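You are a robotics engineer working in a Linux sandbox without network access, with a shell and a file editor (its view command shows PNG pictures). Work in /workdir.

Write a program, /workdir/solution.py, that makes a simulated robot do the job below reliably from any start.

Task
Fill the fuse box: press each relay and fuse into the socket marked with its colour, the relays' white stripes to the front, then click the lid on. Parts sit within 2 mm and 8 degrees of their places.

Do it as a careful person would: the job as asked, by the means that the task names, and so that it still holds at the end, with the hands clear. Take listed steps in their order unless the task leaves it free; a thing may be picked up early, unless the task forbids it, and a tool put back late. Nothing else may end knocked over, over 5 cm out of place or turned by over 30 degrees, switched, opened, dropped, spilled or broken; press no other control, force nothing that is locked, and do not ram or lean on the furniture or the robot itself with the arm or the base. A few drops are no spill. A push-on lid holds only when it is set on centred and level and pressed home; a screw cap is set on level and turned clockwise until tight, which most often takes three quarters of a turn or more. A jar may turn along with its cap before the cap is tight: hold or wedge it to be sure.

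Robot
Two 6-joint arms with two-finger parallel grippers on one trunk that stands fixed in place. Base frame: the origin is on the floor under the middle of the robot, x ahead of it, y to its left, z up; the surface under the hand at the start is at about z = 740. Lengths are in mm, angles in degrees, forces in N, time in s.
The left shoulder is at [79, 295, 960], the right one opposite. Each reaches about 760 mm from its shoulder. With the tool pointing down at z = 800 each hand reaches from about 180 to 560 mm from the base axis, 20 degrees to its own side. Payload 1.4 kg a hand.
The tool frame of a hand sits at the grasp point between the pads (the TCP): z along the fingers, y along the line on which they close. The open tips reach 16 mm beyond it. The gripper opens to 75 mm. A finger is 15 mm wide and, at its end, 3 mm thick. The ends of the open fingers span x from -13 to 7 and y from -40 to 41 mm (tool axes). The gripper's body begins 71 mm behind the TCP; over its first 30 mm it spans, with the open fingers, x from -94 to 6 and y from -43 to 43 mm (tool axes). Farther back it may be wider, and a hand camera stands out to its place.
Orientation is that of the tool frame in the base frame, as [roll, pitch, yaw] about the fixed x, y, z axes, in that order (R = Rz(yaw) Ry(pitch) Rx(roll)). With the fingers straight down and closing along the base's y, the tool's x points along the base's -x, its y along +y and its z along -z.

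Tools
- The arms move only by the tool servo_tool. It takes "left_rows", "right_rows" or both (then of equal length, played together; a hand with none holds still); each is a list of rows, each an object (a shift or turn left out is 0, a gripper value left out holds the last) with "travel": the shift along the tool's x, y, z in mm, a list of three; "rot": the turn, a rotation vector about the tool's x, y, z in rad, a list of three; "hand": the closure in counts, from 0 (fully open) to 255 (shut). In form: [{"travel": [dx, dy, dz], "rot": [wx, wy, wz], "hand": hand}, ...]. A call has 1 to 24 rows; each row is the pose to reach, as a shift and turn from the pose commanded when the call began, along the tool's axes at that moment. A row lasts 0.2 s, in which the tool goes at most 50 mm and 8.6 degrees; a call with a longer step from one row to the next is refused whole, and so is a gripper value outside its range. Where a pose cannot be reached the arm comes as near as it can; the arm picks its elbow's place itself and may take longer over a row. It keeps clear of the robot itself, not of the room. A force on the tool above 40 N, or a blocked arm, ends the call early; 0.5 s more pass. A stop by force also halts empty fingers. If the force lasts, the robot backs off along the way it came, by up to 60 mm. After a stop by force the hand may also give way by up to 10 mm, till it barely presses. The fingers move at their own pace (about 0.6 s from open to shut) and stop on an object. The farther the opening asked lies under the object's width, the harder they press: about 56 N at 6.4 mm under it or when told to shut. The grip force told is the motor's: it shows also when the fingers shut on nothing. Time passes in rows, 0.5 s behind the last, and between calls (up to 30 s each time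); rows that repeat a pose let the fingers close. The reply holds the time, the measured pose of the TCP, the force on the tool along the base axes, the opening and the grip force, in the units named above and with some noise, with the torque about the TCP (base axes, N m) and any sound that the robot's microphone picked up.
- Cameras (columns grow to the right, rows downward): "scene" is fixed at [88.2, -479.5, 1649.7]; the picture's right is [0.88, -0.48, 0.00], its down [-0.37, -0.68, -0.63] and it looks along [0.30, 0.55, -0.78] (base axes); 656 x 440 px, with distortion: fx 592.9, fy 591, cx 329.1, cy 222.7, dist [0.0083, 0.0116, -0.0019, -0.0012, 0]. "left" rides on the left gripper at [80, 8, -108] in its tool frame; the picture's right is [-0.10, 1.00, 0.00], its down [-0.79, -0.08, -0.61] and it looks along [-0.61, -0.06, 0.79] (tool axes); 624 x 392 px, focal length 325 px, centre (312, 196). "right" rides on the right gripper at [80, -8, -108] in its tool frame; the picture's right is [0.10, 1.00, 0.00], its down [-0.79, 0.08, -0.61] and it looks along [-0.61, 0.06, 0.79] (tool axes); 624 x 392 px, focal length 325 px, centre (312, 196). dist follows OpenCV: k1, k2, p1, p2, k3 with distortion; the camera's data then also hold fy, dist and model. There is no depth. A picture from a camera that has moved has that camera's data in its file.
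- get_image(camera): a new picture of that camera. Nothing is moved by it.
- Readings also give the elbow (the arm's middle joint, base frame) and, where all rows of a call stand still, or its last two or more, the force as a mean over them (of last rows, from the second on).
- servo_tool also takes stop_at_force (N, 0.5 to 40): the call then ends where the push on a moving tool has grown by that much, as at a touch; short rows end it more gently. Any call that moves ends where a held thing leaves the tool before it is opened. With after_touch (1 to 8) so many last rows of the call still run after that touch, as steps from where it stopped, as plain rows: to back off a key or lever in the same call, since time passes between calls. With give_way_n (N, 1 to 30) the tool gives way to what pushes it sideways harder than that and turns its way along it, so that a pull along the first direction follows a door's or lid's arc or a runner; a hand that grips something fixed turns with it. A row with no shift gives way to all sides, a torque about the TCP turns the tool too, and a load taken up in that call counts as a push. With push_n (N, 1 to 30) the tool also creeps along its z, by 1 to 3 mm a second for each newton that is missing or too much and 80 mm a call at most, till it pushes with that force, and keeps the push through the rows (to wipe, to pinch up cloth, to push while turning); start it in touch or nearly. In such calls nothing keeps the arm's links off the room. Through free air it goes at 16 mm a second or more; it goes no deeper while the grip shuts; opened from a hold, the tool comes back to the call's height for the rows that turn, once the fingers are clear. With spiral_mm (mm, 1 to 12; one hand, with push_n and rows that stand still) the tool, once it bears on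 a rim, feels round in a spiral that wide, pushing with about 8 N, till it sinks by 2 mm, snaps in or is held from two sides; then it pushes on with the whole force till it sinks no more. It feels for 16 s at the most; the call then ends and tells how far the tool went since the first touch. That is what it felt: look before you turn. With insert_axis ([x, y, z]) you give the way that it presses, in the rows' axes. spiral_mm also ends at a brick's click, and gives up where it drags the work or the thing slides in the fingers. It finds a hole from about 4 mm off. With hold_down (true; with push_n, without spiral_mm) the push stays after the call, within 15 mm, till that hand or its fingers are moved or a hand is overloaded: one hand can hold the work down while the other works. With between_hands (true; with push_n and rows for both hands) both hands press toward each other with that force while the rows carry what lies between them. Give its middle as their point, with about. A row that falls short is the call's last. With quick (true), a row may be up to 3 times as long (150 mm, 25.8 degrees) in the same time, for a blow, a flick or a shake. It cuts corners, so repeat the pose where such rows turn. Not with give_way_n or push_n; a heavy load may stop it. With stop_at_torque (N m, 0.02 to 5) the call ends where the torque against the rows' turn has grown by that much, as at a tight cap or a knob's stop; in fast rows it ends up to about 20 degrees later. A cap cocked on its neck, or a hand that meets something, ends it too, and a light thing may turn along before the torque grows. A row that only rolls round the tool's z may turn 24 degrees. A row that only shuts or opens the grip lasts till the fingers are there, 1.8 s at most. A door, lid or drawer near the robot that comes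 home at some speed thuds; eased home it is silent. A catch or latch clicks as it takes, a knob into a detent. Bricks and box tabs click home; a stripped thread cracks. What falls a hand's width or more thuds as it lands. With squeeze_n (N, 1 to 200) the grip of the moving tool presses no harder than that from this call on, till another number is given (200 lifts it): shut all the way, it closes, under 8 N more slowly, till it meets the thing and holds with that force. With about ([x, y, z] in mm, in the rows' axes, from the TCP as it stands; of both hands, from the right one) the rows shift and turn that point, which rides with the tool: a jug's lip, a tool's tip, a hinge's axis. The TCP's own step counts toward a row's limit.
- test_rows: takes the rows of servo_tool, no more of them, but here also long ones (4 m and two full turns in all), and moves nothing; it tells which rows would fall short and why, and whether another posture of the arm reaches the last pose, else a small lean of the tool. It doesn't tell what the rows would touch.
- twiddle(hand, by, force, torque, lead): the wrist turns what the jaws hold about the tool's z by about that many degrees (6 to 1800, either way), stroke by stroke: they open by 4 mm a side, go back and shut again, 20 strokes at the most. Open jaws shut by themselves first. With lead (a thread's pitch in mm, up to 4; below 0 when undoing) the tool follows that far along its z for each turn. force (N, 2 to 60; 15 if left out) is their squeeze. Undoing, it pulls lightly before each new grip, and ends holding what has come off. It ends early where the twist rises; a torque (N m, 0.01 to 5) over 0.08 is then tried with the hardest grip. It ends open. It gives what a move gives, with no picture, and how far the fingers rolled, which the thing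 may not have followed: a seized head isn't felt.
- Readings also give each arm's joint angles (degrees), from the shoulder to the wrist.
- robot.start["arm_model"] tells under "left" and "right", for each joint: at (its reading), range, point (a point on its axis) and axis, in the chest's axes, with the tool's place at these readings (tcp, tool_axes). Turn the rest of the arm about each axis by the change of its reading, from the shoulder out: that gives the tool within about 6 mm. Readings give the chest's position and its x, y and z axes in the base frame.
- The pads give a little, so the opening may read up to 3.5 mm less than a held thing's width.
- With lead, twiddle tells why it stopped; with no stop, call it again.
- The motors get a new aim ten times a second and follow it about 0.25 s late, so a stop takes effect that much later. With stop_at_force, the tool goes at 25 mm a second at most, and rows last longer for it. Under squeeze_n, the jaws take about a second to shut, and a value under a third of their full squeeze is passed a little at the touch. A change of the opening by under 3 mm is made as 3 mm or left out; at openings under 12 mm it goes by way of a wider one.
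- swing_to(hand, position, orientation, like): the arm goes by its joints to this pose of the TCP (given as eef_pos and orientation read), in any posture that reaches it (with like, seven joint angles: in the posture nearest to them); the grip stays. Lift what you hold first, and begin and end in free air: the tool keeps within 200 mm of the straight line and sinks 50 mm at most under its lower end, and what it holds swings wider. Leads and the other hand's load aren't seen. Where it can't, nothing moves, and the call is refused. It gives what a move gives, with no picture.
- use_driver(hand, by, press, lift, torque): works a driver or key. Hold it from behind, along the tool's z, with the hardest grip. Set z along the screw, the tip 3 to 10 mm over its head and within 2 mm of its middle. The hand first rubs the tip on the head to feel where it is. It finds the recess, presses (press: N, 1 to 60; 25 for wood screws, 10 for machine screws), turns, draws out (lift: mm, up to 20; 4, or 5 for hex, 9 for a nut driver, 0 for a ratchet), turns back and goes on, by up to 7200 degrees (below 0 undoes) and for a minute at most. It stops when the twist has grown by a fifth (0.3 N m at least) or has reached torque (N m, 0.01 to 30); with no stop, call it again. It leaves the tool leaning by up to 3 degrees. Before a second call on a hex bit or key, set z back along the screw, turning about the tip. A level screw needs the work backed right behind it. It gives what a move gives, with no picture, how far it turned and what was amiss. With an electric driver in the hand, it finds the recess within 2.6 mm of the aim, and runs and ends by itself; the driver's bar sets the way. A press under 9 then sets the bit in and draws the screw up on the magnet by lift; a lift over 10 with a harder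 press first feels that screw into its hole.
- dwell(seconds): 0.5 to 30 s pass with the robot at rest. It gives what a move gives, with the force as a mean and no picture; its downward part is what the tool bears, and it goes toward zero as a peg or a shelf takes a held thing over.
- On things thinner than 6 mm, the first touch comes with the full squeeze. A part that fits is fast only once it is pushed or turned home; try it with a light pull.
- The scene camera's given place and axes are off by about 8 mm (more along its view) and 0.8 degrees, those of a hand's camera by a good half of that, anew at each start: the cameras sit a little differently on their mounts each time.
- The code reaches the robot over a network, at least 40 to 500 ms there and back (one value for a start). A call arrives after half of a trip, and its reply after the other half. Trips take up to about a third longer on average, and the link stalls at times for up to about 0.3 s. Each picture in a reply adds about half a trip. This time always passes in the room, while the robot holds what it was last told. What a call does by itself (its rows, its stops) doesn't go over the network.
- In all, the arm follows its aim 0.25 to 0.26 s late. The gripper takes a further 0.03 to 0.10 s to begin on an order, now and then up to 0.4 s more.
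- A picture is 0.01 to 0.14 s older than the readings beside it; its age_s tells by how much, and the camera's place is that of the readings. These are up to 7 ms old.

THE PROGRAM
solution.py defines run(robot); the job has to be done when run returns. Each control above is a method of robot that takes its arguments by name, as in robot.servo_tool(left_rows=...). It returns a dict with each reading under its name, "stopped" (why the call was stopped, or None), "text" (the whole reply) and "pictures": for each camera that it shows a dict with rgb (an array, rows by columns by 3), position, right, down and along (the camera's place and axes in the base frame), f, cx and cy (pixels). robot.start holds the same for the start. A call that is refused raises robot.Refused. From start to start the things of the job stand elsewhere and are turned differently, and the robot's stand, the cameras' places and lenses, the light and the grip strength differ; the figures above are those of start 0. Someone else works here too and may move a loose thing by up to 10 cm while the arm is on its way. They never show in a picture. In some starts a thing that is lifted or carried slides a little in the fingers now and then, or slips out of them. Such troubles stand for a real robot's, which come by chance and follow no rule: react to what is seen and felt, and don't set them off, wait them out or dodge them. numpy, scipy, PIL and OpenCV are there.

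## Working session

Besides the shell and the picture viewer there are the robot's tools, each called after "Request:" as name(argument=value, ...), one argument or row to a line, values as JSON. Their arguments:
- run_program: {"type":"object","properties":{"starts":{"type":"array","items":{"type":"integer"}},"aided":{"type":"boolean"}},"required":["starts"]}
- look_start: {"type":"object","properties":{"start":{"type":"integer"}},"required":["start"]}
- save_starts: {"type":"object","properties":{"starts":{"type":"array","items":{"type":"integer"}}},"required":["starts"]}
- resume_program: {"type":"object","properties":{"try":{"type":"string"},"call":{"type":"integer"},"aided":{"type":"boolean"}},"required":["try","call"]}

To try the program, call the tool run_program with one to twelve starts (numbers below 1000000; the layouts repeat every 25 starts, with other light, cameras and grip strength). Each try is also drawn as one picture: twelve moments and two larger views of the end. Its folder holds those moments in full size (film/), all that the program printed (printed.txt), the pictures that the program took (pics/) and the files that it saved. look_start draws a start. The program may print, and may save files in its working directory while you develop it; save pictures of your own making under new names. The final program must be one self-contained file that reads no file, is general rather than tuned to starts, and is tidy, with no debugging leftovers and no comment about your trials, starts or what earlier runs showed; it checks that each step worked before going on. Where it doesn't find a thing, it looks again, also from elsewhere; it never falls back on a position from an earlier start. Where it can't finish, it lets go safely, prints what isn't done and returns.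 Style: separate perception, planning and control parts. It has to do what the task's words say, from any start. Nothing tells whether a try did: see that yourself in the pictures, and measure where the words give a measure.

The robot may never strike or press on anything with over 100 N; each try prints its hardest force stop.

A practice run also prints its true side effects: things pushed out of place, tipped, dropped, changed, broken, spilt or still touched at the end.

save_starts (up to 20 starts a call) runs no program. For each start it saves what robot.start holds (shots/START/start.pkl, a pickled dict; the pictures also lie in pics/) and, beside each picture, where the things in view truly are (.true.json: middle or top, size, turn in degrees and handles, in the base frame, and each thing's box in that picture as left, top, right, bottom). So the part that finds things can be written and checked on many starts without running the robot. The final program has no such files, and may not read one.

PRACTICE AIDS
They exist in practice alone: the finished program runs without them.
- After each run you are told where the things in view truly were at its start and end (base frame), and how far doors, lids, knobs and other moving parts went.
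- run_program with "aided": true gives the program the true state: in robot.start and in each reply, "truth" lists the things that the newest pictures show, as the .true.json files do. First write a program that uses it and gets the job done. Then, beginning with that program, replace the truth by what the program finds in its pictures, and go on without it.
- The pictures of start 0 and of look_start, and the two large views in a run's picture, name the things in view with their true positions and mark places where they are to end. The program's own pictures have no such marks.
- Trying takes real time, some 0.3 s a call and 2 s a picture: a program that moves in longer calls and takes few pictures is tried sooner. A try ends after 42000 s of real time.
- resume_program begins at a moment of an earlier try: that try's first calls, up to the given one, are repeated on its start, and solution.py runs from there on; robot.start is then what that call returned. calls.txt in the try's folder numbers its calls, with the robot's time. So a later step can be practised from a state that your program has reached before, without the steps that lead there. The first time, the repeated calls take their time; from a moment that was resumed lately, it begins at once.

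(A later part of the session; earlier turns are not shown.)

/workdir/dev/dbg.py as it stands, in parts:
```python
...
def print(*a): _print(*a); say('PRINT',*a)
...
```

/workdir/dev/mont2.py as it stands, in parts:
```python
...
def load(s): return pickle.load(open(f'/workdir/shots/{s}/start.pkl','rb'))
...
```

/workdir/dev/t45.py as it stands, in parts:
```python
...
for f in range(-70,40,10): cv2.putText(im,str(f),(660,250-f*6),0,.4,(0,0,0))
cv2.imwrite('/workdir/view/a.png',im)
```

Request:
run_program(
  starts=[100,101,102,103,104,105,106,107,108,109,110,111],
  aided=false,
)

```text
start 100: the program ran to its end; ended at 701 s after 394 calls; force stops 0; side effects: none; picture: runs/030_start100/film.png
truly, at the start (base frame, mm): grey relay middle [420.0, 422.0, 767.0], turned -66.0 degrees; black relay middle [444.0, 369.0, 767.0], turned -66.0 degrees; purple relay middle [461.0, 472.0, 767.0], turned -66.0 degrees; black relay middle [485.0, 419.0, 767.0], turned -66.0 degrees; grey relay middle [397.0, 475.0, 767.0], turned -66.0 degrees; orange fuse middle [537.0, -113.0, 765.0], turned -89.0 degrees; yellow fuse middle [479.0, -114.0, 765.0], turned -89.0 degrees; blue fuse middle [538.0, -251.0, 765.0], turned -89.0 degrees; green fuse middle [480.0, -206.0, 765.0], turned -89.0 degrees; red fuse middle [538.0, -205.0, 765.0], turned -89.0 degrees; yellow fuse middle [479.0, -160.0, 765.0], turned -89.0 degrees; orange fuse middle [537.0, -159.0, 765.0], turned -89.0 degrees; green fuse middle [480.0, -252.0, 765.0], turned -89.0 degrees; fuse box lid middle [620.0, 428.0, 773.0], turned -93.0 degrees; relay holder middle [447.0, 434.0, 750.0], turned -66.0 degrees; scrap tray middle [405.0, -670.0, 754.0], turned -90.0 degrees
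truly, at the end (base frame, mm): grey relay middle [552.0, 220.0, 783.0], turned -91.0 degrees; black relay middle [552.0, 70.0, 784.0], turned -90.0 degrees; purple relay middle [552.0, 120.0, 783.0], turned -90.0 degrees; black relay middle [552.0, 170.0, 783.0], turned -90.0 degrees; grey relay middle [552.0, 20.0, 784.0], turned -90.0 degrees; orange fuse middle [498.0, 44.0, 781.0], turned -90.0 degrees; yellow fuse middle [498.0, 74.0, 781.0], turned -90.0 degrees; blue fuse middle [498.0, 166.0, 781.0], turned -90.0 degrees; green fuse middle [498.0, 13.0, 781.0], turned -90.0 degrees; red fuse middle [498.0, 105.0, 781.0], turned -90.0 degrees; yellow fuse middle [498.0, 196.0, 781.0], turned -90.0 degrees; orange fuse middle [498.0, 227.0, 781.0], turned -90.0 degrees; green fuse middle [498.0, 135.0, 781.0], turned -90.0 degrees; fuse box lid middle [520.0, 120.0, 801.0], turned -90.0 degrees; relay holder middle [447.0, 434.0, 750.0], turned -66.0 degrees; scrap tray middle [405.0, -670.0, 754.0], turned -90.0 degrees
All relays and fuses are in and the lid is on.

start 101: the program ran to its end; ended at 604 s after 336 calls; force stops 0; side effects: none; picture: runs/030_start101/film.png
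truly, at the start (base frame, mm): grey relay middle [409.0, 232.0, 767.0], turned -52.0 degrees; black relay middle [444.0, 186.0, 767.0], turned -52.0 degrees; purple relay middle [436.0, 291.0, 767.0], turned -52.0 degrees; black relay middle [472.0, 245.0, 767.0], turned -52.0 degrees; grey relay middle [373.0, 278.0, 767.0], turned -52.0 degrees; orange fuse middle [590.0, -174.0, 765.0], turned -97.0 degrees; yellow fuse middle [532.0, -167.0, 765.0], turned -97.0 degrees; blue fuse middle [573.0, -311.0, 765.0], turned -97.0 degrees; green fuse middle [521.0, -259.0, 765.0], turned -97.0 degrees; red fuse middle [578.0, -266.0, 765.0], turned -97.0 degrees; yellow fuse middle [527.0, -213.0, 765.0], turned -97.0 degrees; orange fuse middle [584.0, -220.0, 765.0], turned -97.0 degrees; green fuse middle [515.0, -304.0, 765.0], turned -97.0 degrees; fuse box lid middle [609.0, 353.0, 773.0], turned -93.0 degrees; relay holder middle [431.0, 250.0, 750.0], turned -52.0 degrees; scrap tray middle [405.0, -770.0, 754.0], turned -90.0 degrees
truly, at the end (base frame, mm): grey relay middle [552.0, -80.0, 784.0], turned -90.0 degrees; black relay middle [552.0, -30.0, 784.0], turned -91.0 degrees; purple relay middle [552.0, 20.0, 784.0], turned -90.0 degrees; black relay middle [552.0, 70.0, 784.0], turned -90.0 degrees; grey relay middle [552.0, 120.0, 784.0], turned -90.0 degrees; orange fuse middle [498.0, 127.0, 781.0], turned -90.0 degrees; yellow fuse middle [498.0, -26.0, 781.0], turned -90.0 degrees; blue fuse middle [498.0, 66.0, 781.0], turned -90.0 degrees; green fuse middle [498.0, 35.0, 781.0], turned -90.0 degrees; red fuse middle [498.0, 5.0, 781.0], turned -90.0 degrees; yellow fuse middle [498.0, 96.0, 781.0], turned -90.0 degrees; orange fuse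 middle [498.0, -56.0, 781.0], turned -90.0 degrees; green fuse middle [498.0, -87.0, 781.0], turned -90.0 degrees; fuse box lid middle [520.0, 20.0, 801.0], turned -90.0 degrees; relay holder middle [431.0, 250.0, 750.0], turned -52.0 degrees; fuse holder middle [552.0, -239.0, 750.0], turned -97.0 degrees
All relays and fuses are in and the lid is on.

start 102: the program ran to its end; ended at 598 s after 355 calls; force stops 0; side effects: none; picture: runs/030_start102/film.png
truly, at the start (base frame, mm): grey relay middle [348.0, 370.0, 767.0], turned -102.0 degrees; black relay middle [336.0, 313.0, 767.0], turned -102.0 degrees; purple relay middle [411.0, 386.0, 767.0], turned -102.0 degrees; black relay middle [398.0, 329.0, 767.0], turned -102.0 degrees; grey relay middle [360.0, 426.0, 767.0], turned -102.0 degrees; orange fuse middle [467.0, -116.0, 765.0], turned -104.0 degrees; yellow fuse middle [411.0, -102.0, 765.0], turned -104.0 degrees; blue fuse middle [434.0, -250.0, 765.0], turned -104.0 degrees; green fuse middle [389.0, -192.0, 765.0], turned -104.0 degrees; red fuse middle [445.0, -205.0, 765.0], turned -104.0 degrees; yellow fuse middle [400.0, -147.0, 765.0], turned -104.0 degrees; orange fuse middle [456.0, -161.0, 765.0], turned -104.0 degrees; green fuse middle [378.0, -236.0, 765.0], turned -104.0 degrees; fuse box lid middle [620.0, 403.0, 773.0], turned -97.0 degrees; relay holder middle [376.0, 364.0, 750.0], turned -102.0 degrees; scrap tray middle [405.0, -720.0, 754.0], turned -90.0 degrees
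truly, at the end (base frame, mm): grey relay middle [552.0, -30.0, 784.0], turned -91.0 degrees; black relay middle [552.0, 120.0, 783.0], turned -90.0 degrees; purple relay middle [552.0, 70.0, 784.0], turned -91.0 degrees; black relay middle [552.0, 20.0, 783.0], turned -91.0 degrees; grey relay middle [552.0, 170.0, 783.0], turned -90.0 degrees; orange fuse middle [498.0, -6.0, 781.0], turned -90.0 degrees; yellow fuse middle [498.0, 146.0, 781.0], turned -90.0 degrees; blue fuse middle [498.0, 116.0, 781.0], turned -90.0 degrees; green fuse middle [498.0, 85.0, 781.0], turned -90.0 degrees; red fuse middle [498.0, 55.0, 781.0], turned -90.0 degrees; yellow fuse middle [498.0, 24.0, 781.0], turned -90.0 degrees; orange fuse middle [498.0, 177.0, 781.0], turned -90.0 degrees; green fuse middle [498.0, -37.0, 781.0], turned -90.0 degrees; fuse box lid middle [520.0, 70.0, 801.0], turned -90.0 degrees; relay holder middle [376.0, 363.0, 750.0], turned -102.0 degrees; fuse holder middle [422.0, -176.0, 750.0], turned -104.0 degrees
All relays and fuses are in and the lid is on.

start 103: the program ran to its end; ended at 695 s after 393 calls; force stops 0; side effects: none; picture: runs/030_start103/film.png
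truly, at the start (base frame, mm): grey relay middle [326.0, 277.0, 767.0], turned -69.0 degrees; black relay middle [346.0, 223.0, 767.0], turned -69.0 degrees; purple relay middle [369.0, 325.0, 767.0], turned -69.0 degrees; black relay middle [390.0, 271.0, 767.0], turned -69.0 degrees; grey relay middle [305.0, 331.0, 767.0], turned -69.0 degrees; orange fuse middle [364.0, -85.0, 765.0], turned -68.0 degrees; yellow fuse middle [310.0, -107.0, 765.0], turned -68.0 degrees; blue fuse middle [416.0, -214.0, 765.0], turned -68.0 degrees; green fuse middle [345.0, -192.0, 765.0], turned -68.0 degrees; red fuse middle [398.0, -171.0, 765.0], turned -68.0 degrees; yellow fuse middle [327.0, -150.0, 765.0], turned -68.0 degrees; orange fuse middle [381.0, -128.0, 765.0], turned -68.0 degrees; green fuse middle [362.0, -235.0, 765.0], turned -68.0 degrees; fuse box lid middle [561.0, 395.0, 773.0], turned -69.0 degrees; fuse holder middle [363.0, -160.0, 750.0], turned -68.0 degrees; relay holder middle [353.0, 287.0, 750.0], turned -69.0 degrees
truly, at the end (base frame, mm): grey relay middle [552.0, 170.0, 784.0], turned -90.0 degrees; black relay middle [552.0, 20.0, 783.0], turned -91.0 degrees; purple relay middle [552.0, 70.0, 784.0], turned -91.0 degrees; black relay middle [552.0, 120.0, 783.0], turned -91.0 degrees; grey relay middle [552.0, -30.0, 784.0], turned -90.0 degrees; orange fuse middle [498.0, 177.0, 781.0], turned -90.0 degrees; yellow fuse middle [498.0, 146.0, 781.0], turned -90.0 degrees; blue fuse middle [498.0, 116.0, 781.0], turned -90.0 degrees; green fuse middle [498.0, -37.0, 781.0], turned -90.0 degrees; red fuse middle [498.0, 55.0, 781.0], turned -90.0 degrees; yellow fuse middle [498.0, 24.0, 781.0], turned -90.0 degrees; orange fuse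 middle [498.0, -6.0, 781.0], turned -90.0 degrees; green fuse middle [498.0, 85.0, 781.0], turned -90.0 degrees; fuse box lid middle [520.0, 70.0, 801.0], turned -90.0 degrees; relay holder middle [353.0, 287.0, 750.0], turned -69.0 degrees; fuse holder middle [363.0, -160.0, 750.0], turned -68.0 degrees
All relays and fuses are in and the lid is on.

start 104: the program ran to its end; ended at 1026 s after 483 calls; force stops 0; side effects: none; picture: runs/030_start104/film.png
truly, at the start (base frame, mm): grey relay middle [316.0, 321.0, 767.0], turned -73.0 degrees; black relay middle [334.0, 265.0, 767.0], turned -73.0 degrees; purple relay middle [363.0, 366.0, 767.0], turned -73.0 degrees; black relay middle [380.0, 310.0, 767.0], turned -73.0 degrees; grey relay middle [299.0, 376.0, 767.0], turned -73.0 degrees; orange fuse middle [589.0, -62.0, 744.0], turned -55.0 degrees; yellow fuse middle [292.0, -44.0, 765.0], turned -59.0 degrees; blue fuse middle [413.0, -132.0, 765.0], turned -59.0 degrees; green fuse middle [340.0, -123.0, 765.0], turned -59.0 degrees; red fuse middle [389.0, -93.0, 765.0], turned -59.0 degrees; yellow fuse middle [316.0, -84.0, 765.0], turned -59.0 degrees; orange fuse middle [366.0, -54.0, 765.0], turned -59.0 degrees; green fuse middle [364.0, -162.0, 765.0], turned -59.0 degrees; fuse box lid middle [590.0, 429.0, 773.0], turned -82.0 degrees; fuse holder middle [353.0, -88.0, 750.0], turned -59.0 degrees; relay holder middle [344.0, 329.0, 750.0], turned -73.0 degrees
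truly, at the end (base frame, mm): grey relay middle [552.0, 220.0, 784.0], turned -90.0 degrees; black relay middle [552.0, 170.0, 784.0], turned -90.0 degrees; purple relay middle [552.0, 120.0, 784.0], turned -91.0 degrees; black relay middle [552.0, 70.0, 784.0], turned -91.0 degrees; grey relay middle [552.0, 20.0, 784.0], turned -90.0 degrees; orange fuse middle [498.0, 227.0, 781.0], turned -90.0 degrees; yellow fuse middle [498.0, 74.0, 781.0], turned -90.0 degrees; blue fuse middle [498.0, 166.0, 781.0], turned -90.0 degrees; green fuse middle [498.0, 13.0, 781.0], turned -90.0 degrees; red fuse middle [498.0, 105.0, 781.0], turned -90.0 degrees; yellow fuse middle [498.0, 196.0, 781.0], turned -90.0 degrees; orange fuse middle [498.0, 44.0, 781.0], turned -90.0 degrees; green fuse middle [498.0, 135.0, 781.0], turned -90.0 degrees; fuse box lid middle [520.0, 120.0, 801.0], turned -90.0 degrees; relay holder middle [344.0, 329.0, 750.0], turned -73.0 degrees; scrap tray middle [405.0, -670.0, 754.0], turned -90.0 degrees
All relays and fuses are in and the lid is on.

start 105: the program ran to its end; ended at 1098 s after 561 calls; force stops 0; side effects: none; picture: runs/030_start105/film.png
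truly, at the start (base frame, mm): grey relay middle [354.0, 277.0, 767.0], turned -70.0 degrees; black relay middle [374.0, 222.0, 767.0], turned -70.0 degrees; purple relay middle [398.0, 324.0, 767.0], turned -70.0 degrees; black relay middle [418.0, 270.0, 767.0], turned -70.0 degrees; grey relay middle [334.0, 331.0, 767.0], turned -70.0 degrees; orange fuse middle [400.0, -200.0, 765.0], turned -113.0 degrees; yellow fuse middle [347.0, -178.0, 765.0], turned -113.0 degrees; blue fuse middle [347.0, -328.0, 765.0], turned -113.0 degrees; green fuse middle [311.0, -263.0, 765.0], turned -113.0 degrees; red fuse middle [365.0, -285.0, 765.0], turned -113.0 degrees; yellow fuse middle [329.0, -220.0, 765.0], turned -113.0 degrees; orange fuse middle [383.0, -243.0, 765.0], turned -113.0 degrees; green fuse middle [294.0, -305.0, 765.0], turned -113.0 degrees; fuse box lid middle [596.0, 365.0, 773.0], turned -93.0 degrees; fuse holder middle [347.0, -253.0, 750.0], turned -113.0 degrees; relay holder middle [381.0, 287.0, 750.0], turned -70.0 degrees
truly, at the end (base frame, mm): grey relay middle [552.0, -81.0, 784.0], turned -90.0 degrees; black relay middle [552.0, 70.0, 784.0], turned -90.0 degrees; purple relay middle [552.0, 19.0, 784.0], turned -90.0 degrees; black relay middle [552.0, -31.0, 784.0], turned -90.0 degrees; grey relay middle [553.0, 121.0, 785.0], turned -90.0 degrees; orange fuse middle [498.0, 127.0, 781.0], turned -90.0 degrees; yellow fuse middle [498.0, -26.0, 781.0], turned -90.0 degrees; blue fuse middle [498.0, 66.0, 781.0], turned -90.0 degrees; green fuse middle [498.0, -87.0, 781.0], turned -90.0 degrees; red fuse middle [498.0, 5.0, 781.0], turned -90.0 degrees; yellow fuse middle [498.0, 96.0, 781.0], turned -90.0 degrees; orange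 fuse middle [498.0, -56.0, 781.0], turned -90.0 degrees; green fuse middle [498.0, 35.0, 781.0], turned -90.0 degrees; fuse box lid middle [718.0, 287.0, 773.0], turned -110.0 degrees; relay holder middle [381.0, 287.0, 750.0], turned -70.0 degrees; fuse holder middle [347.0, -253.0, 750.0], turned -112.0 degrees
Setback: the left hand was stopped on its way.
Setback: the fuse box doesn't show.
Setback: the left hand was stopped on its way.
Setback: the fuse box doesn't show.
Setback: the fuse box doesn't show.
Setback: the fuse box doesn't show.
Setback: the left hand was stopped on its way.
Setback: the fuse box doesn't show.
Setback: the left hand was stopped on its way.
Setback: the fuse box doesn't show.
Setback: the left hand was stopped on its way.
Setback: the fuse box doesn't show.
Not done: the lid isn't on.

start 106: the program ran to its end; ended at 737 s after 398 calls; force stops 0; side effects: none; picture: runs/030_start106/film.png
truly, at the start (base frame, mm): grey relay middle [354.0, 200.0, 767.0], turned -101.0 degrees; black relay middle [343.0, 143.0, 767.0], turned -101.0 degrees; purple relay middle [416.0, 218.0, 767.0], turned -101.0 degrees; black relay middle [406.0, 161.0, 767.0], turned -101.0 degrees; grey relay middle [365.0, 257.0, 767.0], turned -101.0 degrees; orange fuse middle [384.0, -145.0, 765.0], turned -100.0 degrees; yellow fuse middle [327.0, -135.0, 765.0], turned -100.0 degrees; blue fuse middle [360.0, -281.0, 765.0], turned -100.0 degrees; green fuse middle [311.0, -226.0, 765.0], turned -100.0 degrees; red fuse middle [368.0, -236.0, 765.0], turned -100.0 degrees; yellow fuse middle [319.0, -181.0, 765.0], turned -100.0 degrees; orange fuse middle [376.0, -191.0, 765.0], turned -100.0 degrees; green fuse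 middle [303.0, -271.0, 765.0], turned -100.0 degrees; fuse box lid middle [616.0, 349.0, 773.0], turned -94.0 degrees; relay holder middle [382.0, 195.0, 750.0], turned -101.0 degrees; fuse holder middle [343.0, -208.0, 750.0], turned -100.0 degrees
truly, at the end (base frame, mm): grey relay middle [552.0, -80.0, 784.0], turned -90.0 degrees; black relay middle [552.0, -30.0, 784.0], turned -91.0 degrees; purple relay middle [552.0, 20.0, 784.0], turned -91.0 degrees; black relay middle [552.0, 70.0, 784.0], turned -90.0 degrees; grey relay middle [552.0, 120.0, 784.0], turned -90.0 degrees; orange fuse middle [498.0, -56.0, 782.0], turned -90.0 degrees; yellow fuse middle [498.0, -26.0, 781.0], turned -90.0 degrees; blue fuse middle [498.0, 66.0, 781.0], turned -90.0 degrees; green fuse middle [498.0, -87.0, 781.0], turned -90.0 degrees; red fuse middle [498.0, 5.0, 781.0], turned -90.0 degrees; yellow fuse middle [498.0, 96.0, 781.0], turned -90.0 degrees; orange fuse middle [498.0, 127.0, 781.0], turned -90.0 degrees; green fuse middle [498.0, 35.0, 781.0], turned -90.0 degrees; fuse box lid middle [520.0, 20.0, 801.0], turned -90.0 degrees; relay holder middle [382.0, 195.0, 750.0], turned -101.0 degrees; fuse holder middle [343.0, -209.0, 750.0], turned -100.0 degrees
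All relays and fuses are in and the lid is on.

start 107: the program ran to its end; ended at 642 s after 343 calls; force stops 0; side effects: none; picture: runs/030_start107/film.png
truly, at the start (base frame, mm): grey relay middle [441.0, 302.0, 767.0], turned -104.0 degrees; black relay middle [427.0, 246.0, 767.0], turned -104.0 degrees; purple relay middle [504.0, 317.0, 767.0], turned -104.0 degrees; black relay middle [490.0, 260.0, 767.0], turned -104.0 degrees; grey relay middle [454.0, 359.0, 767.0], turned -104.0 degrees; orange fuse middle [536.0, -232.0, 765.0], turned -107.0 degrees; yellow fuse middle [481.0, -215.0, 765.0], turned -107.0 degrees; blue fuse middle [496.0, -364.0, 765.0], turned -107.0 degrees; green fuse middle [454.0, -303.0, 765.0], turned -107.0 degrees; red fuse middle [509.0, -320.0, 765.0], turned -107.0 degrees; yellow fuse middle [467.0, -259.0, 765.0], turned -107.0 degrees; orange fuse middle [523.0, -276.0, 765.0], turned -107.0 degrees; green fuse middle [440.0, -347.0, 765.0], turned -107.0 degrees; fuse box lid middle [622.0, 333.0, 773.0], turned -91.0 degrees; relay holder middle [469.0, 295.0, 750.0], turned -104.0 degrees; fuse holder middle [488.0, -289.0, 750.0], turned -107.0 degrees
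truly, at the end (base frame, mm): grey relay middle [552.0, 120.0, 783.0], turned -91.0 degrees; black relay middle [552.0, -30.0, 784.0], turned -91.0 degrees; purple relay middle [552.0, 20.0, 783.0], turned -91.0 degrees; black relay middle [552.0, 70.0, 783.0], turned -90.0 degrees; grey relay middle [552.0, -80.0, 783.0], turned -90.0 degrees; orange fuse middle [498.0, 127.0, 781.0], turned -90.0 degrees; yellow fuse middle [498.0, 96.0, 781.0], turned -90.0 degrees; blue fuse middle [498.0, 66.0, 781.0], turned -90.0 degrees; green fuse middle [498.0, 35.0, 781.0], turned -90.0 degrees; red fuse middle [498.0, 5.0, 782.0], turned -90.0 degrees; yellow fuse middle [498.0, -26.0, 781.0], turned -90.0 degrees; orange fuse middle [498.0, -56.0, 781.0], turned -90.0 degrees; green fuse middle [498.0, -87.0, 781.0], turned -90.0 degrees; fuse box lid middle [520.0, 20.0, 801.0], turned -90.0 degrees; relay holder middle [469.0, 295.0, 750.0], turned -104.0 degrees; fuse holder middle [488.0, -289.0, 750.0], turned -107.0 degrees
All relays and fuses are in and the lid is on.

start 108: the program ran to its end; ended at 544 s after 328 calls; force stops 0; side effects: none; picture: runs/030_start108/film.png
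truly, at the start (base frame, mm): grey relay middle [356.0, 262.0, 767.0], turned -80.0 degrees; black relay middle [365.0, 205.0, 767.0], turned -80.0 degrees; purple relay middle [408.0, 300.0, 767.0], turned -80.0 degrees; black relay middle [418.0, 243.0, 767.0], turned -80.0 degrees; grey relay middle [346.0, 319.0, 767.0], turned -80.0 degrees; orange fuse middle [480.0, -227.0, 765.0], turned -86.0 degrees; yellow fuse middle [422.0, -232.0, 765.0], turned -86.0 degrees; blue fuse middle [490.0, -365.0, 765.0], turned -86.0 degrees; green fuse middle [429.0, -324.0, 765.0], turned -86.0 degrees; red fuse middle [487.0, -319.0, 765.0], turned -86.0 degrees; yellow fuse middle [425.0, -278.0, 765.0], turned -86.0 degrees; orange fuse middle [483.0, -273.0, 765.0], turned -86.0 degrees; green fuse middle [432.0, -369.0, 765.0], turned -86.0 degrees; fuse box lid middle [578.0, 323.0, 773.0], turned -84.0 degrees; relay holder middle [384.0, 267.0, 750.0], turned -80.0 degrees; fuse holder middle [456.0, -298.0, 750.0], turned -86.0 degrees
truly, at the end (base frame, mm): grey relay middle [552.0, -130.0, 784.0], turned -90.0 degrees; black relay middle [552.0, 20.0, 784.0], turned -91.0 degrees; purple relay middle [552.0, -30.0, 783.0], turned -91.0 degrees; black relay middle [552.0, -80.0, 783.0], turned -90.0 degrees; grey relay middle [552.0, 70.0, 784.0], turned -90.0 degrees; orange fuse middle [498.0, 77.0, 781.0], turned -90.0 degrees; yellow fuse middle [498.0, 46.0, 781.0], turned -90.0 degrees; blue fuse middle [498.0, 16.0, 781.0], turned -90.0 degrees; green fuse middle [498.0, -15.0, 781.0], turned -90.0 degrees; red fuse middle [498.0, -45.0, 781.0], turned -90.0 degrees; yellow fuse middle [498.0, -76.0, 781.0], turned -90.0 degrees; orange fuse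 middle [498.0, -106.0, 781.0], turned -90.0 degrees; green fuse middle [498.0, -137.0, 781.0], turned -90.0 degrees; fuse box lid middle [520.0, -30.0, 801.0], turned -90.0 degrees; relay holder middle [385.0, 266.0, 750.0], turned -80.0 degrees; fuse holder middle [456.0, -298.0, 750.0], turned -86.0 degrees
All relays and fuses are in and the lid is on.

start 109: the program ran to its end; ended at 769 s after 342 calls; force stops 0; side effects: none; picture: runs/030_start109/film.png
truly, at the start (base frame, mm): grey relay middle [330.0, 175.0, 767.0], turned -69.0 degrees; black relay middle [351.0, 121.0, 767.0], turned -69.0 degrees; purple relay middle [374.0, 223.0, 767.0], turned -69.0 degrees; black relay middle [395.0, 168.0, 767.0], turned -69.0 degrees; grey relay middle [309.0, 229.0, 767.0], turned -69.0 degrees; orange fuse middle [609.0, -209.0, 765.0], turned -81.0 degrees; yellow fuse middle [552.0, -219.0, 765.0], turned -81.0 degrees; blue fuse middle [632.0, -346.0, 765.0], turned -81.0 degrees; green fuse middle [567.0, -310.0, 765.0], turned -81.0 degrees; red fuse middle [624.0, -300.0, 765.0], turned -81.0 degrees; yellow fuse middle [559.0, -264.0, 765.0], turned -81.0 degrees; orange fuse middle [617.0, -255.0, 765.0], turned -81.0 degrees; green fuse middle [574.0, -355.0, 765.0], turned -81.0 degrees; fuse box lid middle [578.0, 358.0, 773.0], turned -64.0 degrees; relay holder middle [357.0, 185.0, 750.0], turned -69.0 degrees; scrap tray middle [405.0, -770.0, 754.0], turned -90.0 degrees
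truly, at the end (base frame, mm): grey relay middle [552.0, -80.0, 784.0], turned -89.0 degrees; black relay middle [552.0, -30.0, 784.0], turned -90.0 degrees; purple relay middle [552.0, 20.0, 783.0], turned -91.0 degrees; black relay middle [552.0, 70.0, 783.0], turned -90.0 degrees; grey relay middle [552.0, 120.0, 783.0], turned -91.0 degrees; orange fuse middle [498.0, 127.0, 781.0], turned -90.0 degrees; yellow fuse middle [498.0, 96.0, 781.0], turned -90.0 degrees; blue fuse middle [498.0, 66.0, 781.0], turned -90.0 degrees; green fuse middle [498.0, 35.0, 781.0], turned -90.0 degrees; red fuse middle [498.0, 5.0, 781.0], turned -90.0 degrees; yellow fuse middle [498.0, -26.0, 781.0], turned -90.0 degrees; orange fuse middle [498.0, -56.0, 781.0], turned -90.0 degrees; green fuse middle [498.0, -87.0, 781.0], turned -90.0 degrees; fuse box lid middle [520.0, 20.0, 801.0], turned -90.0 degrees; fuse holder middle [592.0, -282.0, 750.0], turned -81.0 degrees; scrap tray middle [405.0, -770.0, 754.0], turned -90.0 degrees
All relays and fuses are in and the lid is on.

start 110: the program ran to its end; ended at 761 s after 450 calls; force stops 0; side effects: none; picture: runs/030_start110/film.png
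truly, at the start (base frame, mm): grey relay middle [319.0, 270.0, 767.0], turned -61.0 degrees; black relay middle [348.0, 219.0, 767.0], turned -61.0 degrees; purple relay middle [356.0, 324.0, 767.0], turned -61.0 degrees; black relay middle [384.0, 273.0, 767.0], turned -61.0 degrees; grey relay middle [291.0, 321.0, 767.0], turned -61.0 degrees; orange fuse middle [369.0, -134.0, 765.0], turned -85.0 degrees; yellow fuse middle [311.0, -139.0, 765.0], turned -85.0 degrees; blue fuse middle [381.0, -272.0, 765.0], turned -85.0 degrees; green fuse middle [319.0, -231.0, 765.0], turned -85.0 degrees; red fuse middle [377.0, -226.0, 765.0], turned -85.0 degrees; yellow fuse middle [315.0, -185.0, 765.0], turned -85.0 degrees; orange fuse middle [373.0, -180.0, 765.0], turned -85.0 degrees; green fuse middle [323.0, -277.0, 765.0], turned -85.0 degrees; fuse box lid middle [630.0, 350.0, 773.0], turned -75.0 degrees; fuse holder middle [346.0, -205.0, 750.0], turned -85.0 degrees; relay holder middle [345.0, 284.0, 750.0], turned -61.0 degrees
truly, at the end (base frame, mm): grey relay middle [552.0, -80.0, 784.0], turned -89.0 degrees; black relay middle [552.0, -30.0, 784.0], turned -90.0 degrees; purple relay middle [552.0, 20.0, 784.0], turned -90.0 degrees; black relay middle [552.0, 70.0, 784.0], turned -89.0 degrees; grey relay middle [552.0, 120.0, 783.0], turned -90.0 degrees; orange fuse middle [498.0, -56.0, 781.0], turned -90.0 degrees; yellow fuse middle [498.0, -26.0, 781.0], turned -90.0 degrees; blue fuse middle [498.0, 66.0, 781.0], turned -90.0 degrees; green fuse middle [498.0, -87.0, 781.0], turned -90.0 degrees; red fuse middle [498.0, 5.0, 781.0], turned -90.0 degrees; yellow fuse middle [498.0, 96.0, 781.0], turned -90.0 degrees; orange fuse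 middle [498.0, 127.0, 781.0], turned -90.0 degrees; green fuse middle [498.0, 35.0, 781.0], turned -90.0 degrees; fuse box lid middle [520.0, 20.0, 801.0], turned -90.0 degrees; relay holder middle [345.0, 284.0, 750.0], turned -61.0 degrees; fuse holder middle [346.0, -208.0, 750.0], turned -85.0 degrees
All relays and fuses are in and the lid is on.

start 111: the program ran to its end; ended at 629 s after 360 calls; force stops 0; side effects: none; picture: runs/030_start111/film.png
truly, at the start (base frame, mm): grey relay middle [369.0, 274.0, 767.0], turned -83.0 degrees; black relay middle [376.0, 216.0, 767.0], turned -83.0 degrees; purple relay middle [423.0, 310.0, 767.0], turned -83.0 degrees; black relay middle [430.0, 252.0, 767.0], turned -83.0 degrees; grey relay middle [362.0, 332.0, 767.0], turned -83.0 degrees; orange fuse middle [510.0, -203.0, 765.0], turned -117.0 degrees; yellow fuse middle [459.0, -176.0, 765.0], turned -117.0 degrees; blue fuse middle [448.0, -326.0, 765.0], turned -117.0 degrees; green fuse middle [417.0, -258.0, 765.0], turned -117.0 degrees; red fuse middle [469.0, -285.0, 765.0], turned -117.0 degrees; yellow fuse middle [438.0, -217.0, 765.0], turned -117.0 degrees; orange fuse middle [490.0, -244.0, 765.0], turned -117.0 degrees; green fuse middle [396.0, -299.0, 765.0], turned -117.0 degrees; fuse box lid middle [565.0, 335.0, 773.0], turned -85.0 degrees; relay holder middle [397.0, 278.0, 750.0], turned -83.0 degrees; fuse holder middle [453.0, -251.0, 750.0], turned -117.0 degrees
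truly, at the end (base frame, mm): grey relay middle [552.0, -80.0, 784.0], turned -90.0 degrees; black relay middle [552.0, -30.0, 784.0], turned -90.0 degrees; purple relay middle [552.0, 20.0, 783.0], turned -90.0 degrees; black relay middle [552.0, 70.0, 784.0], turned -90.0 degrees; grey relay middle [552.0, 120.0, 784.0], turned -90.0 degrees; orange fuse middle [498.0, 127.0, 781.0], turned -90.0 degrees; yellow fuse middle [498.0, 96.0, 781.0], turned -90.0 degrees; blue fuse middle [498.0, 66.0, 781.0], turned -90.0 degrees; green fuse middle [498.0, 35.0, 781.0], turned -90.0 degrees; red fuse middle [498.0, 5.0, 781.0], turned -90.0 degrees; yellow fuse middle [498.0, -26.0, 781.0], turned -90.0 degrees; orange fuse middle [498.0, -56.0, 781.0], turned -90.0 degrees; green fuse middle [498.0, -87.0, 781.0], turned -90.0 degrees; fuse box lid middle [520.0, 20.0, 801.0], turned -90.0 degrees; relay holder middle [397.0, 278.0, 750.0], turned -83.0 degrees; fuse holder middle [453.0, -251.0, 750.0], turned -117.0 degrees
All relays and fuses are in and the lid is on.
```

```bash
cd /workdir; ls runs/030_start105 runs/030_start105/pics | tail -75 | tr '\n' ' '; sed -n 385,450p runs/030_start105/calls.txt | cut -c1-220
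```

```text
483_left.png 488_left.json 488_left.png 490_left.json 490_left.png 491_left.json 491_left.png 498_left.json 498_left.png 500_left.json 500_left.png 502_left.json 502_left.png 504_left.json 504_left.png 509_left.json 509_left.png 511_left.json 511_left.png 512_left.json 512_left.png 519_left.json 519_left.png 521_left.json 521_left.png 523_left.json 523_left.png 525_left.json 525_left.png 535_left.json 535_left.png 537_left.json 537_left.png 539_left.json 539_left.png 545_left.json 545_left.png 546_left.json 546_left.png 552_left.json 552_left.png 554_left.json 554_left.png 556_left.json 556_left.png 558_left.json 558_left.png 569_left.json 569_left.png 571_left.json 571_left.png 573_left.json 573_left.png 578_left.json 578_left.png 579_left.json 579_left.png 585_left.json 585_left.png 588_left.json 588_left.png 590_left.json 590_left.png 592_left.json 592_left.png 602_left.json 602_left.png 604_left.json 604_left.png 606_left.json 606_left.png 611_left.json 611_left.png 612_left.json 612_left.png 385 698.6 s servo_tool
386 702.7 s servo_tool
387 702.8 s get_image
388 706.8 s get_image
389 714.7 s servo_tool
390 717.0 s servo_tool
391 718.3 s servo_tool
392 720.3 s servo_tool
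393 724.4 s servo_tool
394 724.6 s get_image
395 731.2 s servo_tool
396 731.3 s get_image
397 734.1 s servo_tool
398 734.2 s get_image
399 736.6 s servo_tool
400 736.8 s get_image
401 739.4 s servo_tool
402 740.6 s servo_tool
403 742.3 s servo_tool
404 746.4 s servo_tool
405 749.9 s servo_tool
406 752.3 s servo_tool
407 753.6 s servo_tool
408 755.6 s servo_tool
409 757.9 s servo_tool
410 758.0 s get_image
411 760.8 s servo_tool
412 761.0 s get_image
413 763.4 s servo_tool
414 763.5 s get_image
415 766.1 s servo_tool
416 767.4 s servo_tool
417 769.1 s servo_tool
418 773.0 s servo_tool
419 773.2 s get_image
420 777.0 s get_image
421 784.6 s servo_tool
422 786.9 s servo_tool
423 788.1 s servo_tool
424 790.2 s servo_tool
425 794.1 s servo_tool
426 794.3 s get_image
427 800.5 s servo_tool
428 800.6 s get_image
429 803.4 s servo_tool
430 803.5 s get_image
431 805.7 s servo_tool
432 805.9 s get_image
433 808.4 s servo_tool
434 810.2 s servo_tool
435 811.9 s servo_tool
436 815.7 s servo_tool
437 815.9 s get_image
438 821.0 s servo_tool
439 821.1 s get_image
440 824.6 s get_image
441 831.9 s servo_tool
442 834.1 s servo_tool
443 835.4 s servo_tool
444 837.7 s servo_tool
445 841.6 s servo_tool
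446 841.7 s get_image
447 847.7 s servo_tool
448 847.9 s get_image
449 850.6 s servo_tool
450 850.8 s get_image
```

View /workdir/runs/030_start105/film.png

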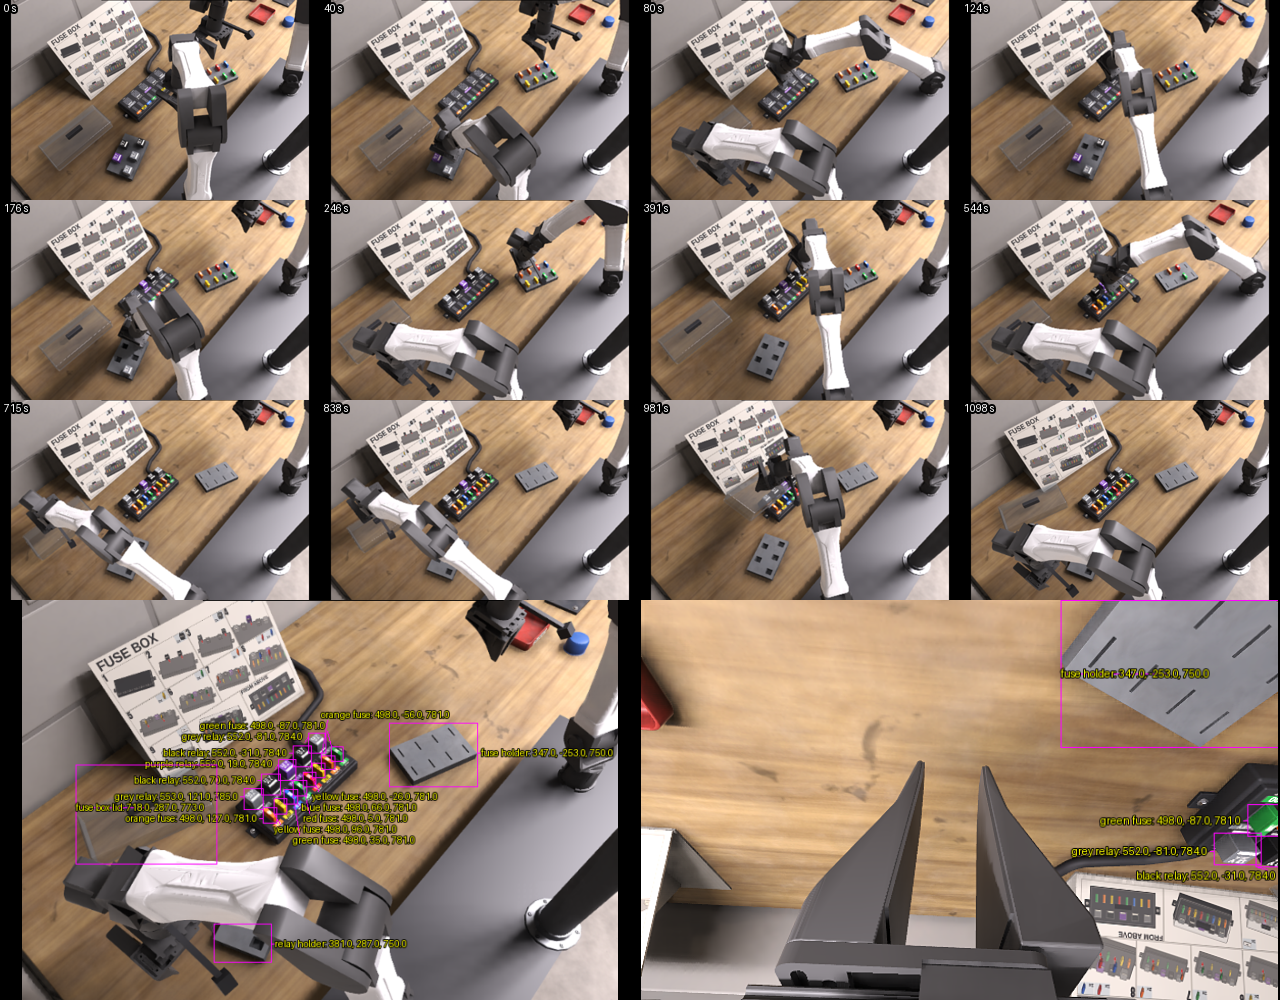

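```bash
cd /workdir; ls runs/030_start105/pics/*.png | sed 's/.*\///' | awk -F_ '$1>390 && $1<470' | tr '\n' ' '; sed -n 355,386p runs/030_start105/calls.txt | tr '\n' ';'; cat runs/030_start105/pics/400_left.json 2>/dev/null | head -c 600
```

```text
391_right.png 393_right.png 399_right.png 401_right.png 403_right.png 408_right.png 410_left.png 412_left.png 414_left.png 426_left.png 428_left.png 430_left.png 435_left.png 436_left.png 443_left.png 445_left.png 447_left.png 449_left.png 460_left.png 462_left.png 464_left.png 469_left.png 355 645.0 s servo_tool;356 645.2 s get_image;357 647.7 s servo_tool;358 649.1 s servo_tool;359 650.4 s servo_tool;360 652.5 s servo_tool;361 652.6 s get_image;362 655.4 s servo_tool;363 655.5 s get_image;364 658.8 s servo_tool;365 659.0 s get_image;366 661.5 s servo_tool;367 661.6 s get_image;368 664.3 s servo_tool;369 666.1 s servo_tool;370 667.8 s servo_tool;371 671.7 s servo_tool;372 675.8 s servo_tool;373 679.3 s servo_tool;374 681.7 s servo_tool;375 682.9 s servo_tool;376 685.0 s servo_tool;377 687.1 s servo_tool;378 687.3 s get_image;379 690.1 s servo_tool;380 690.3 s get_image;381 692.8 s servo_tool;382 692.9 s get_image;383 695.6 s servo_tool;384 696.9 s servo_tool;385 698.6 s servo_tool;386 702.7 s servo_tool;
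```

```bash
cd /workdir; cat > dev/pics.py <<'EOF'
"""montage of a clean run's pictures: pics.py RUN COLS name,name"""
import sys,cv2,numpy as np,glob
run,cols=sys.argv[1],int(sys.argv[2]); ims=[]
for n in sys.argv[3].split(','):
    im=cv2.imread(glob.glob(f'/workdir/runs/{run}/pics/{int(n):03d}_*.png')[0]); cv2.putText(im,n,(4,16),0,.55,(0,255,255),2); ims.append(im)
while len(ims)%cols: ims.append(0*ims[0])
cv2.imwrite('/workdir/view/a.png',np.vstack([np.hstack(ims[i:i+cols]) for i in range(0,len(ims),cols)]))
EOF
python dev/pics.py 030_start105 3 410,412,414,426,428,430,435,436,443; python - <<'EOF'
import json
for n in (410,412,414,426,428,430,435,436,443,445,447,449):
    j=json.load(open(f'/workdir/runs/030_start105/pics/{n}_left.json')); print(n,j.get('position'),j.get('along'))
EOF
```

```text
410 [398.5, 330.2, 1005.4] [0.864, -0.0642, -0.4995]
412 [553.2, 413.2, 891.2] [0.976, -0.1708, -0.1355]
414 [545.5, 424.0, 862.4] [0.9825, -0.1332, -0.1302]
426 [444.0, 403.1, 968.6] [0.9129, -0.0845, -0.3994]
428 [544.0, 409.2, 886.0] [0.9638, -0.2065, -0.1685]
430 [551.8, 417.8, 861.8] [0.969, -0.2083, -0.1326]
435 [386.8, 73.2, 911.0] [0.995, 0.0117, -0.0987]
436 [386.9, 73.1, 910.8] [0.9951, 0.0126, -0.098]
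443 [315.1, 15.8, 998.7] [0.8657, -0.0881, -0.4927]
445 [452.0, 385.5, 969.8] [0.9427, -0.0692, -0.3266]
447 [559.6, 411.8, 894.1] [0.9687, -0.2228, -0.1095]
449 [551.8, 420.0, 859.3] [0.9647, -0.2266, -0.1344]
```

View /workdir/view/a.png

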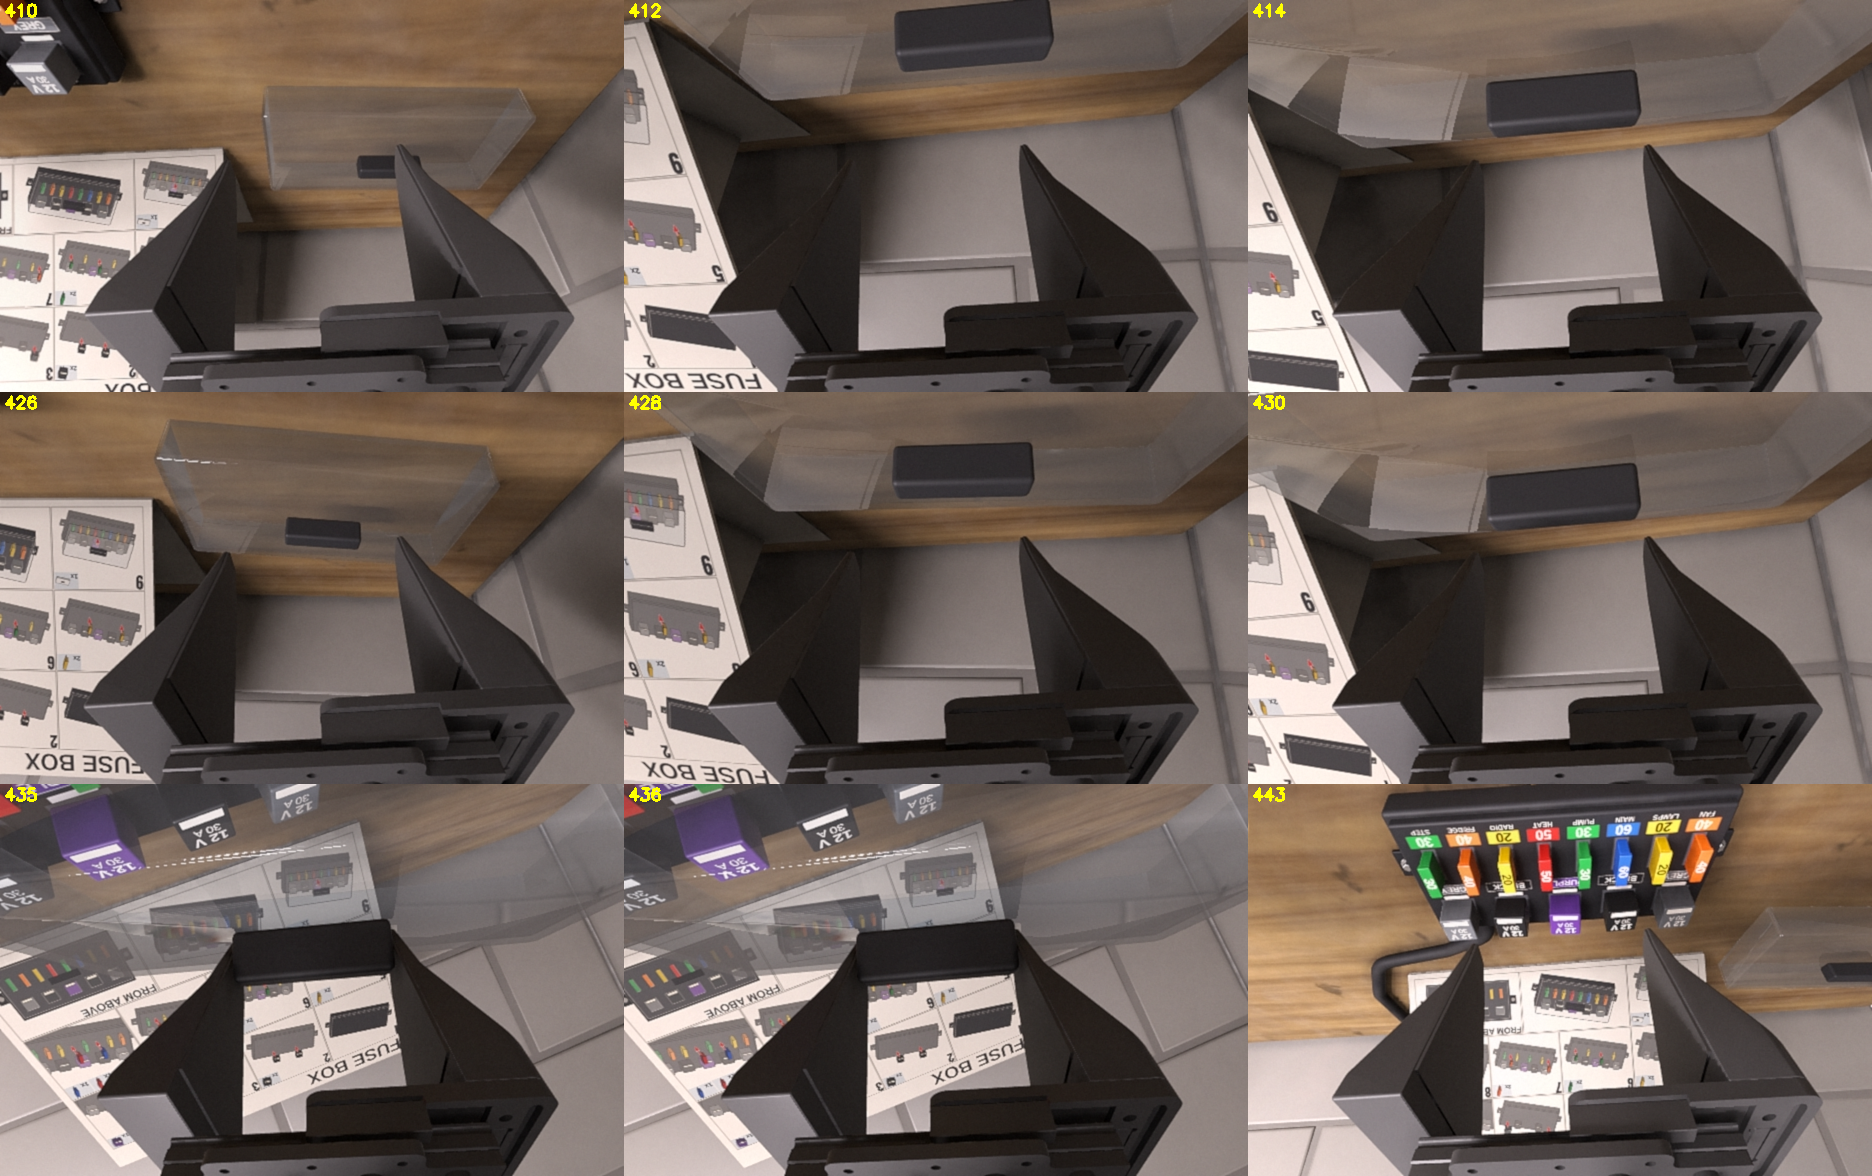

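```bash
cd /workdir; ls runs/030_start105/film; python - <<'EOF'
import cv2,glob,numpy as np
fs=sorted(glob.glob('/workdir/runs/030_start105/film/*.png'))[:12]
ims=[]
for f in fs[:9]:
    im=cv2.imread(f)[130:400,0:400].copy(); cv2.putText(im,f.split('/')[-1],(4,16),0,.5,(0,255,255),1); ims.append(im)
cv2.imwrite('/workdir/view/a.png',np.vstack([np.hstack(ims[i:i+3]) for i in (0,3,6)]))
EOF
```

```text
00_0s.png
01_40s.png
02_80s.png
03_124s.png
04_176s.png
05_246s.png
06_391s.png
07_544s.png
08_715s.png
09_838s.png
10_981s.png
11_1098s.png
```

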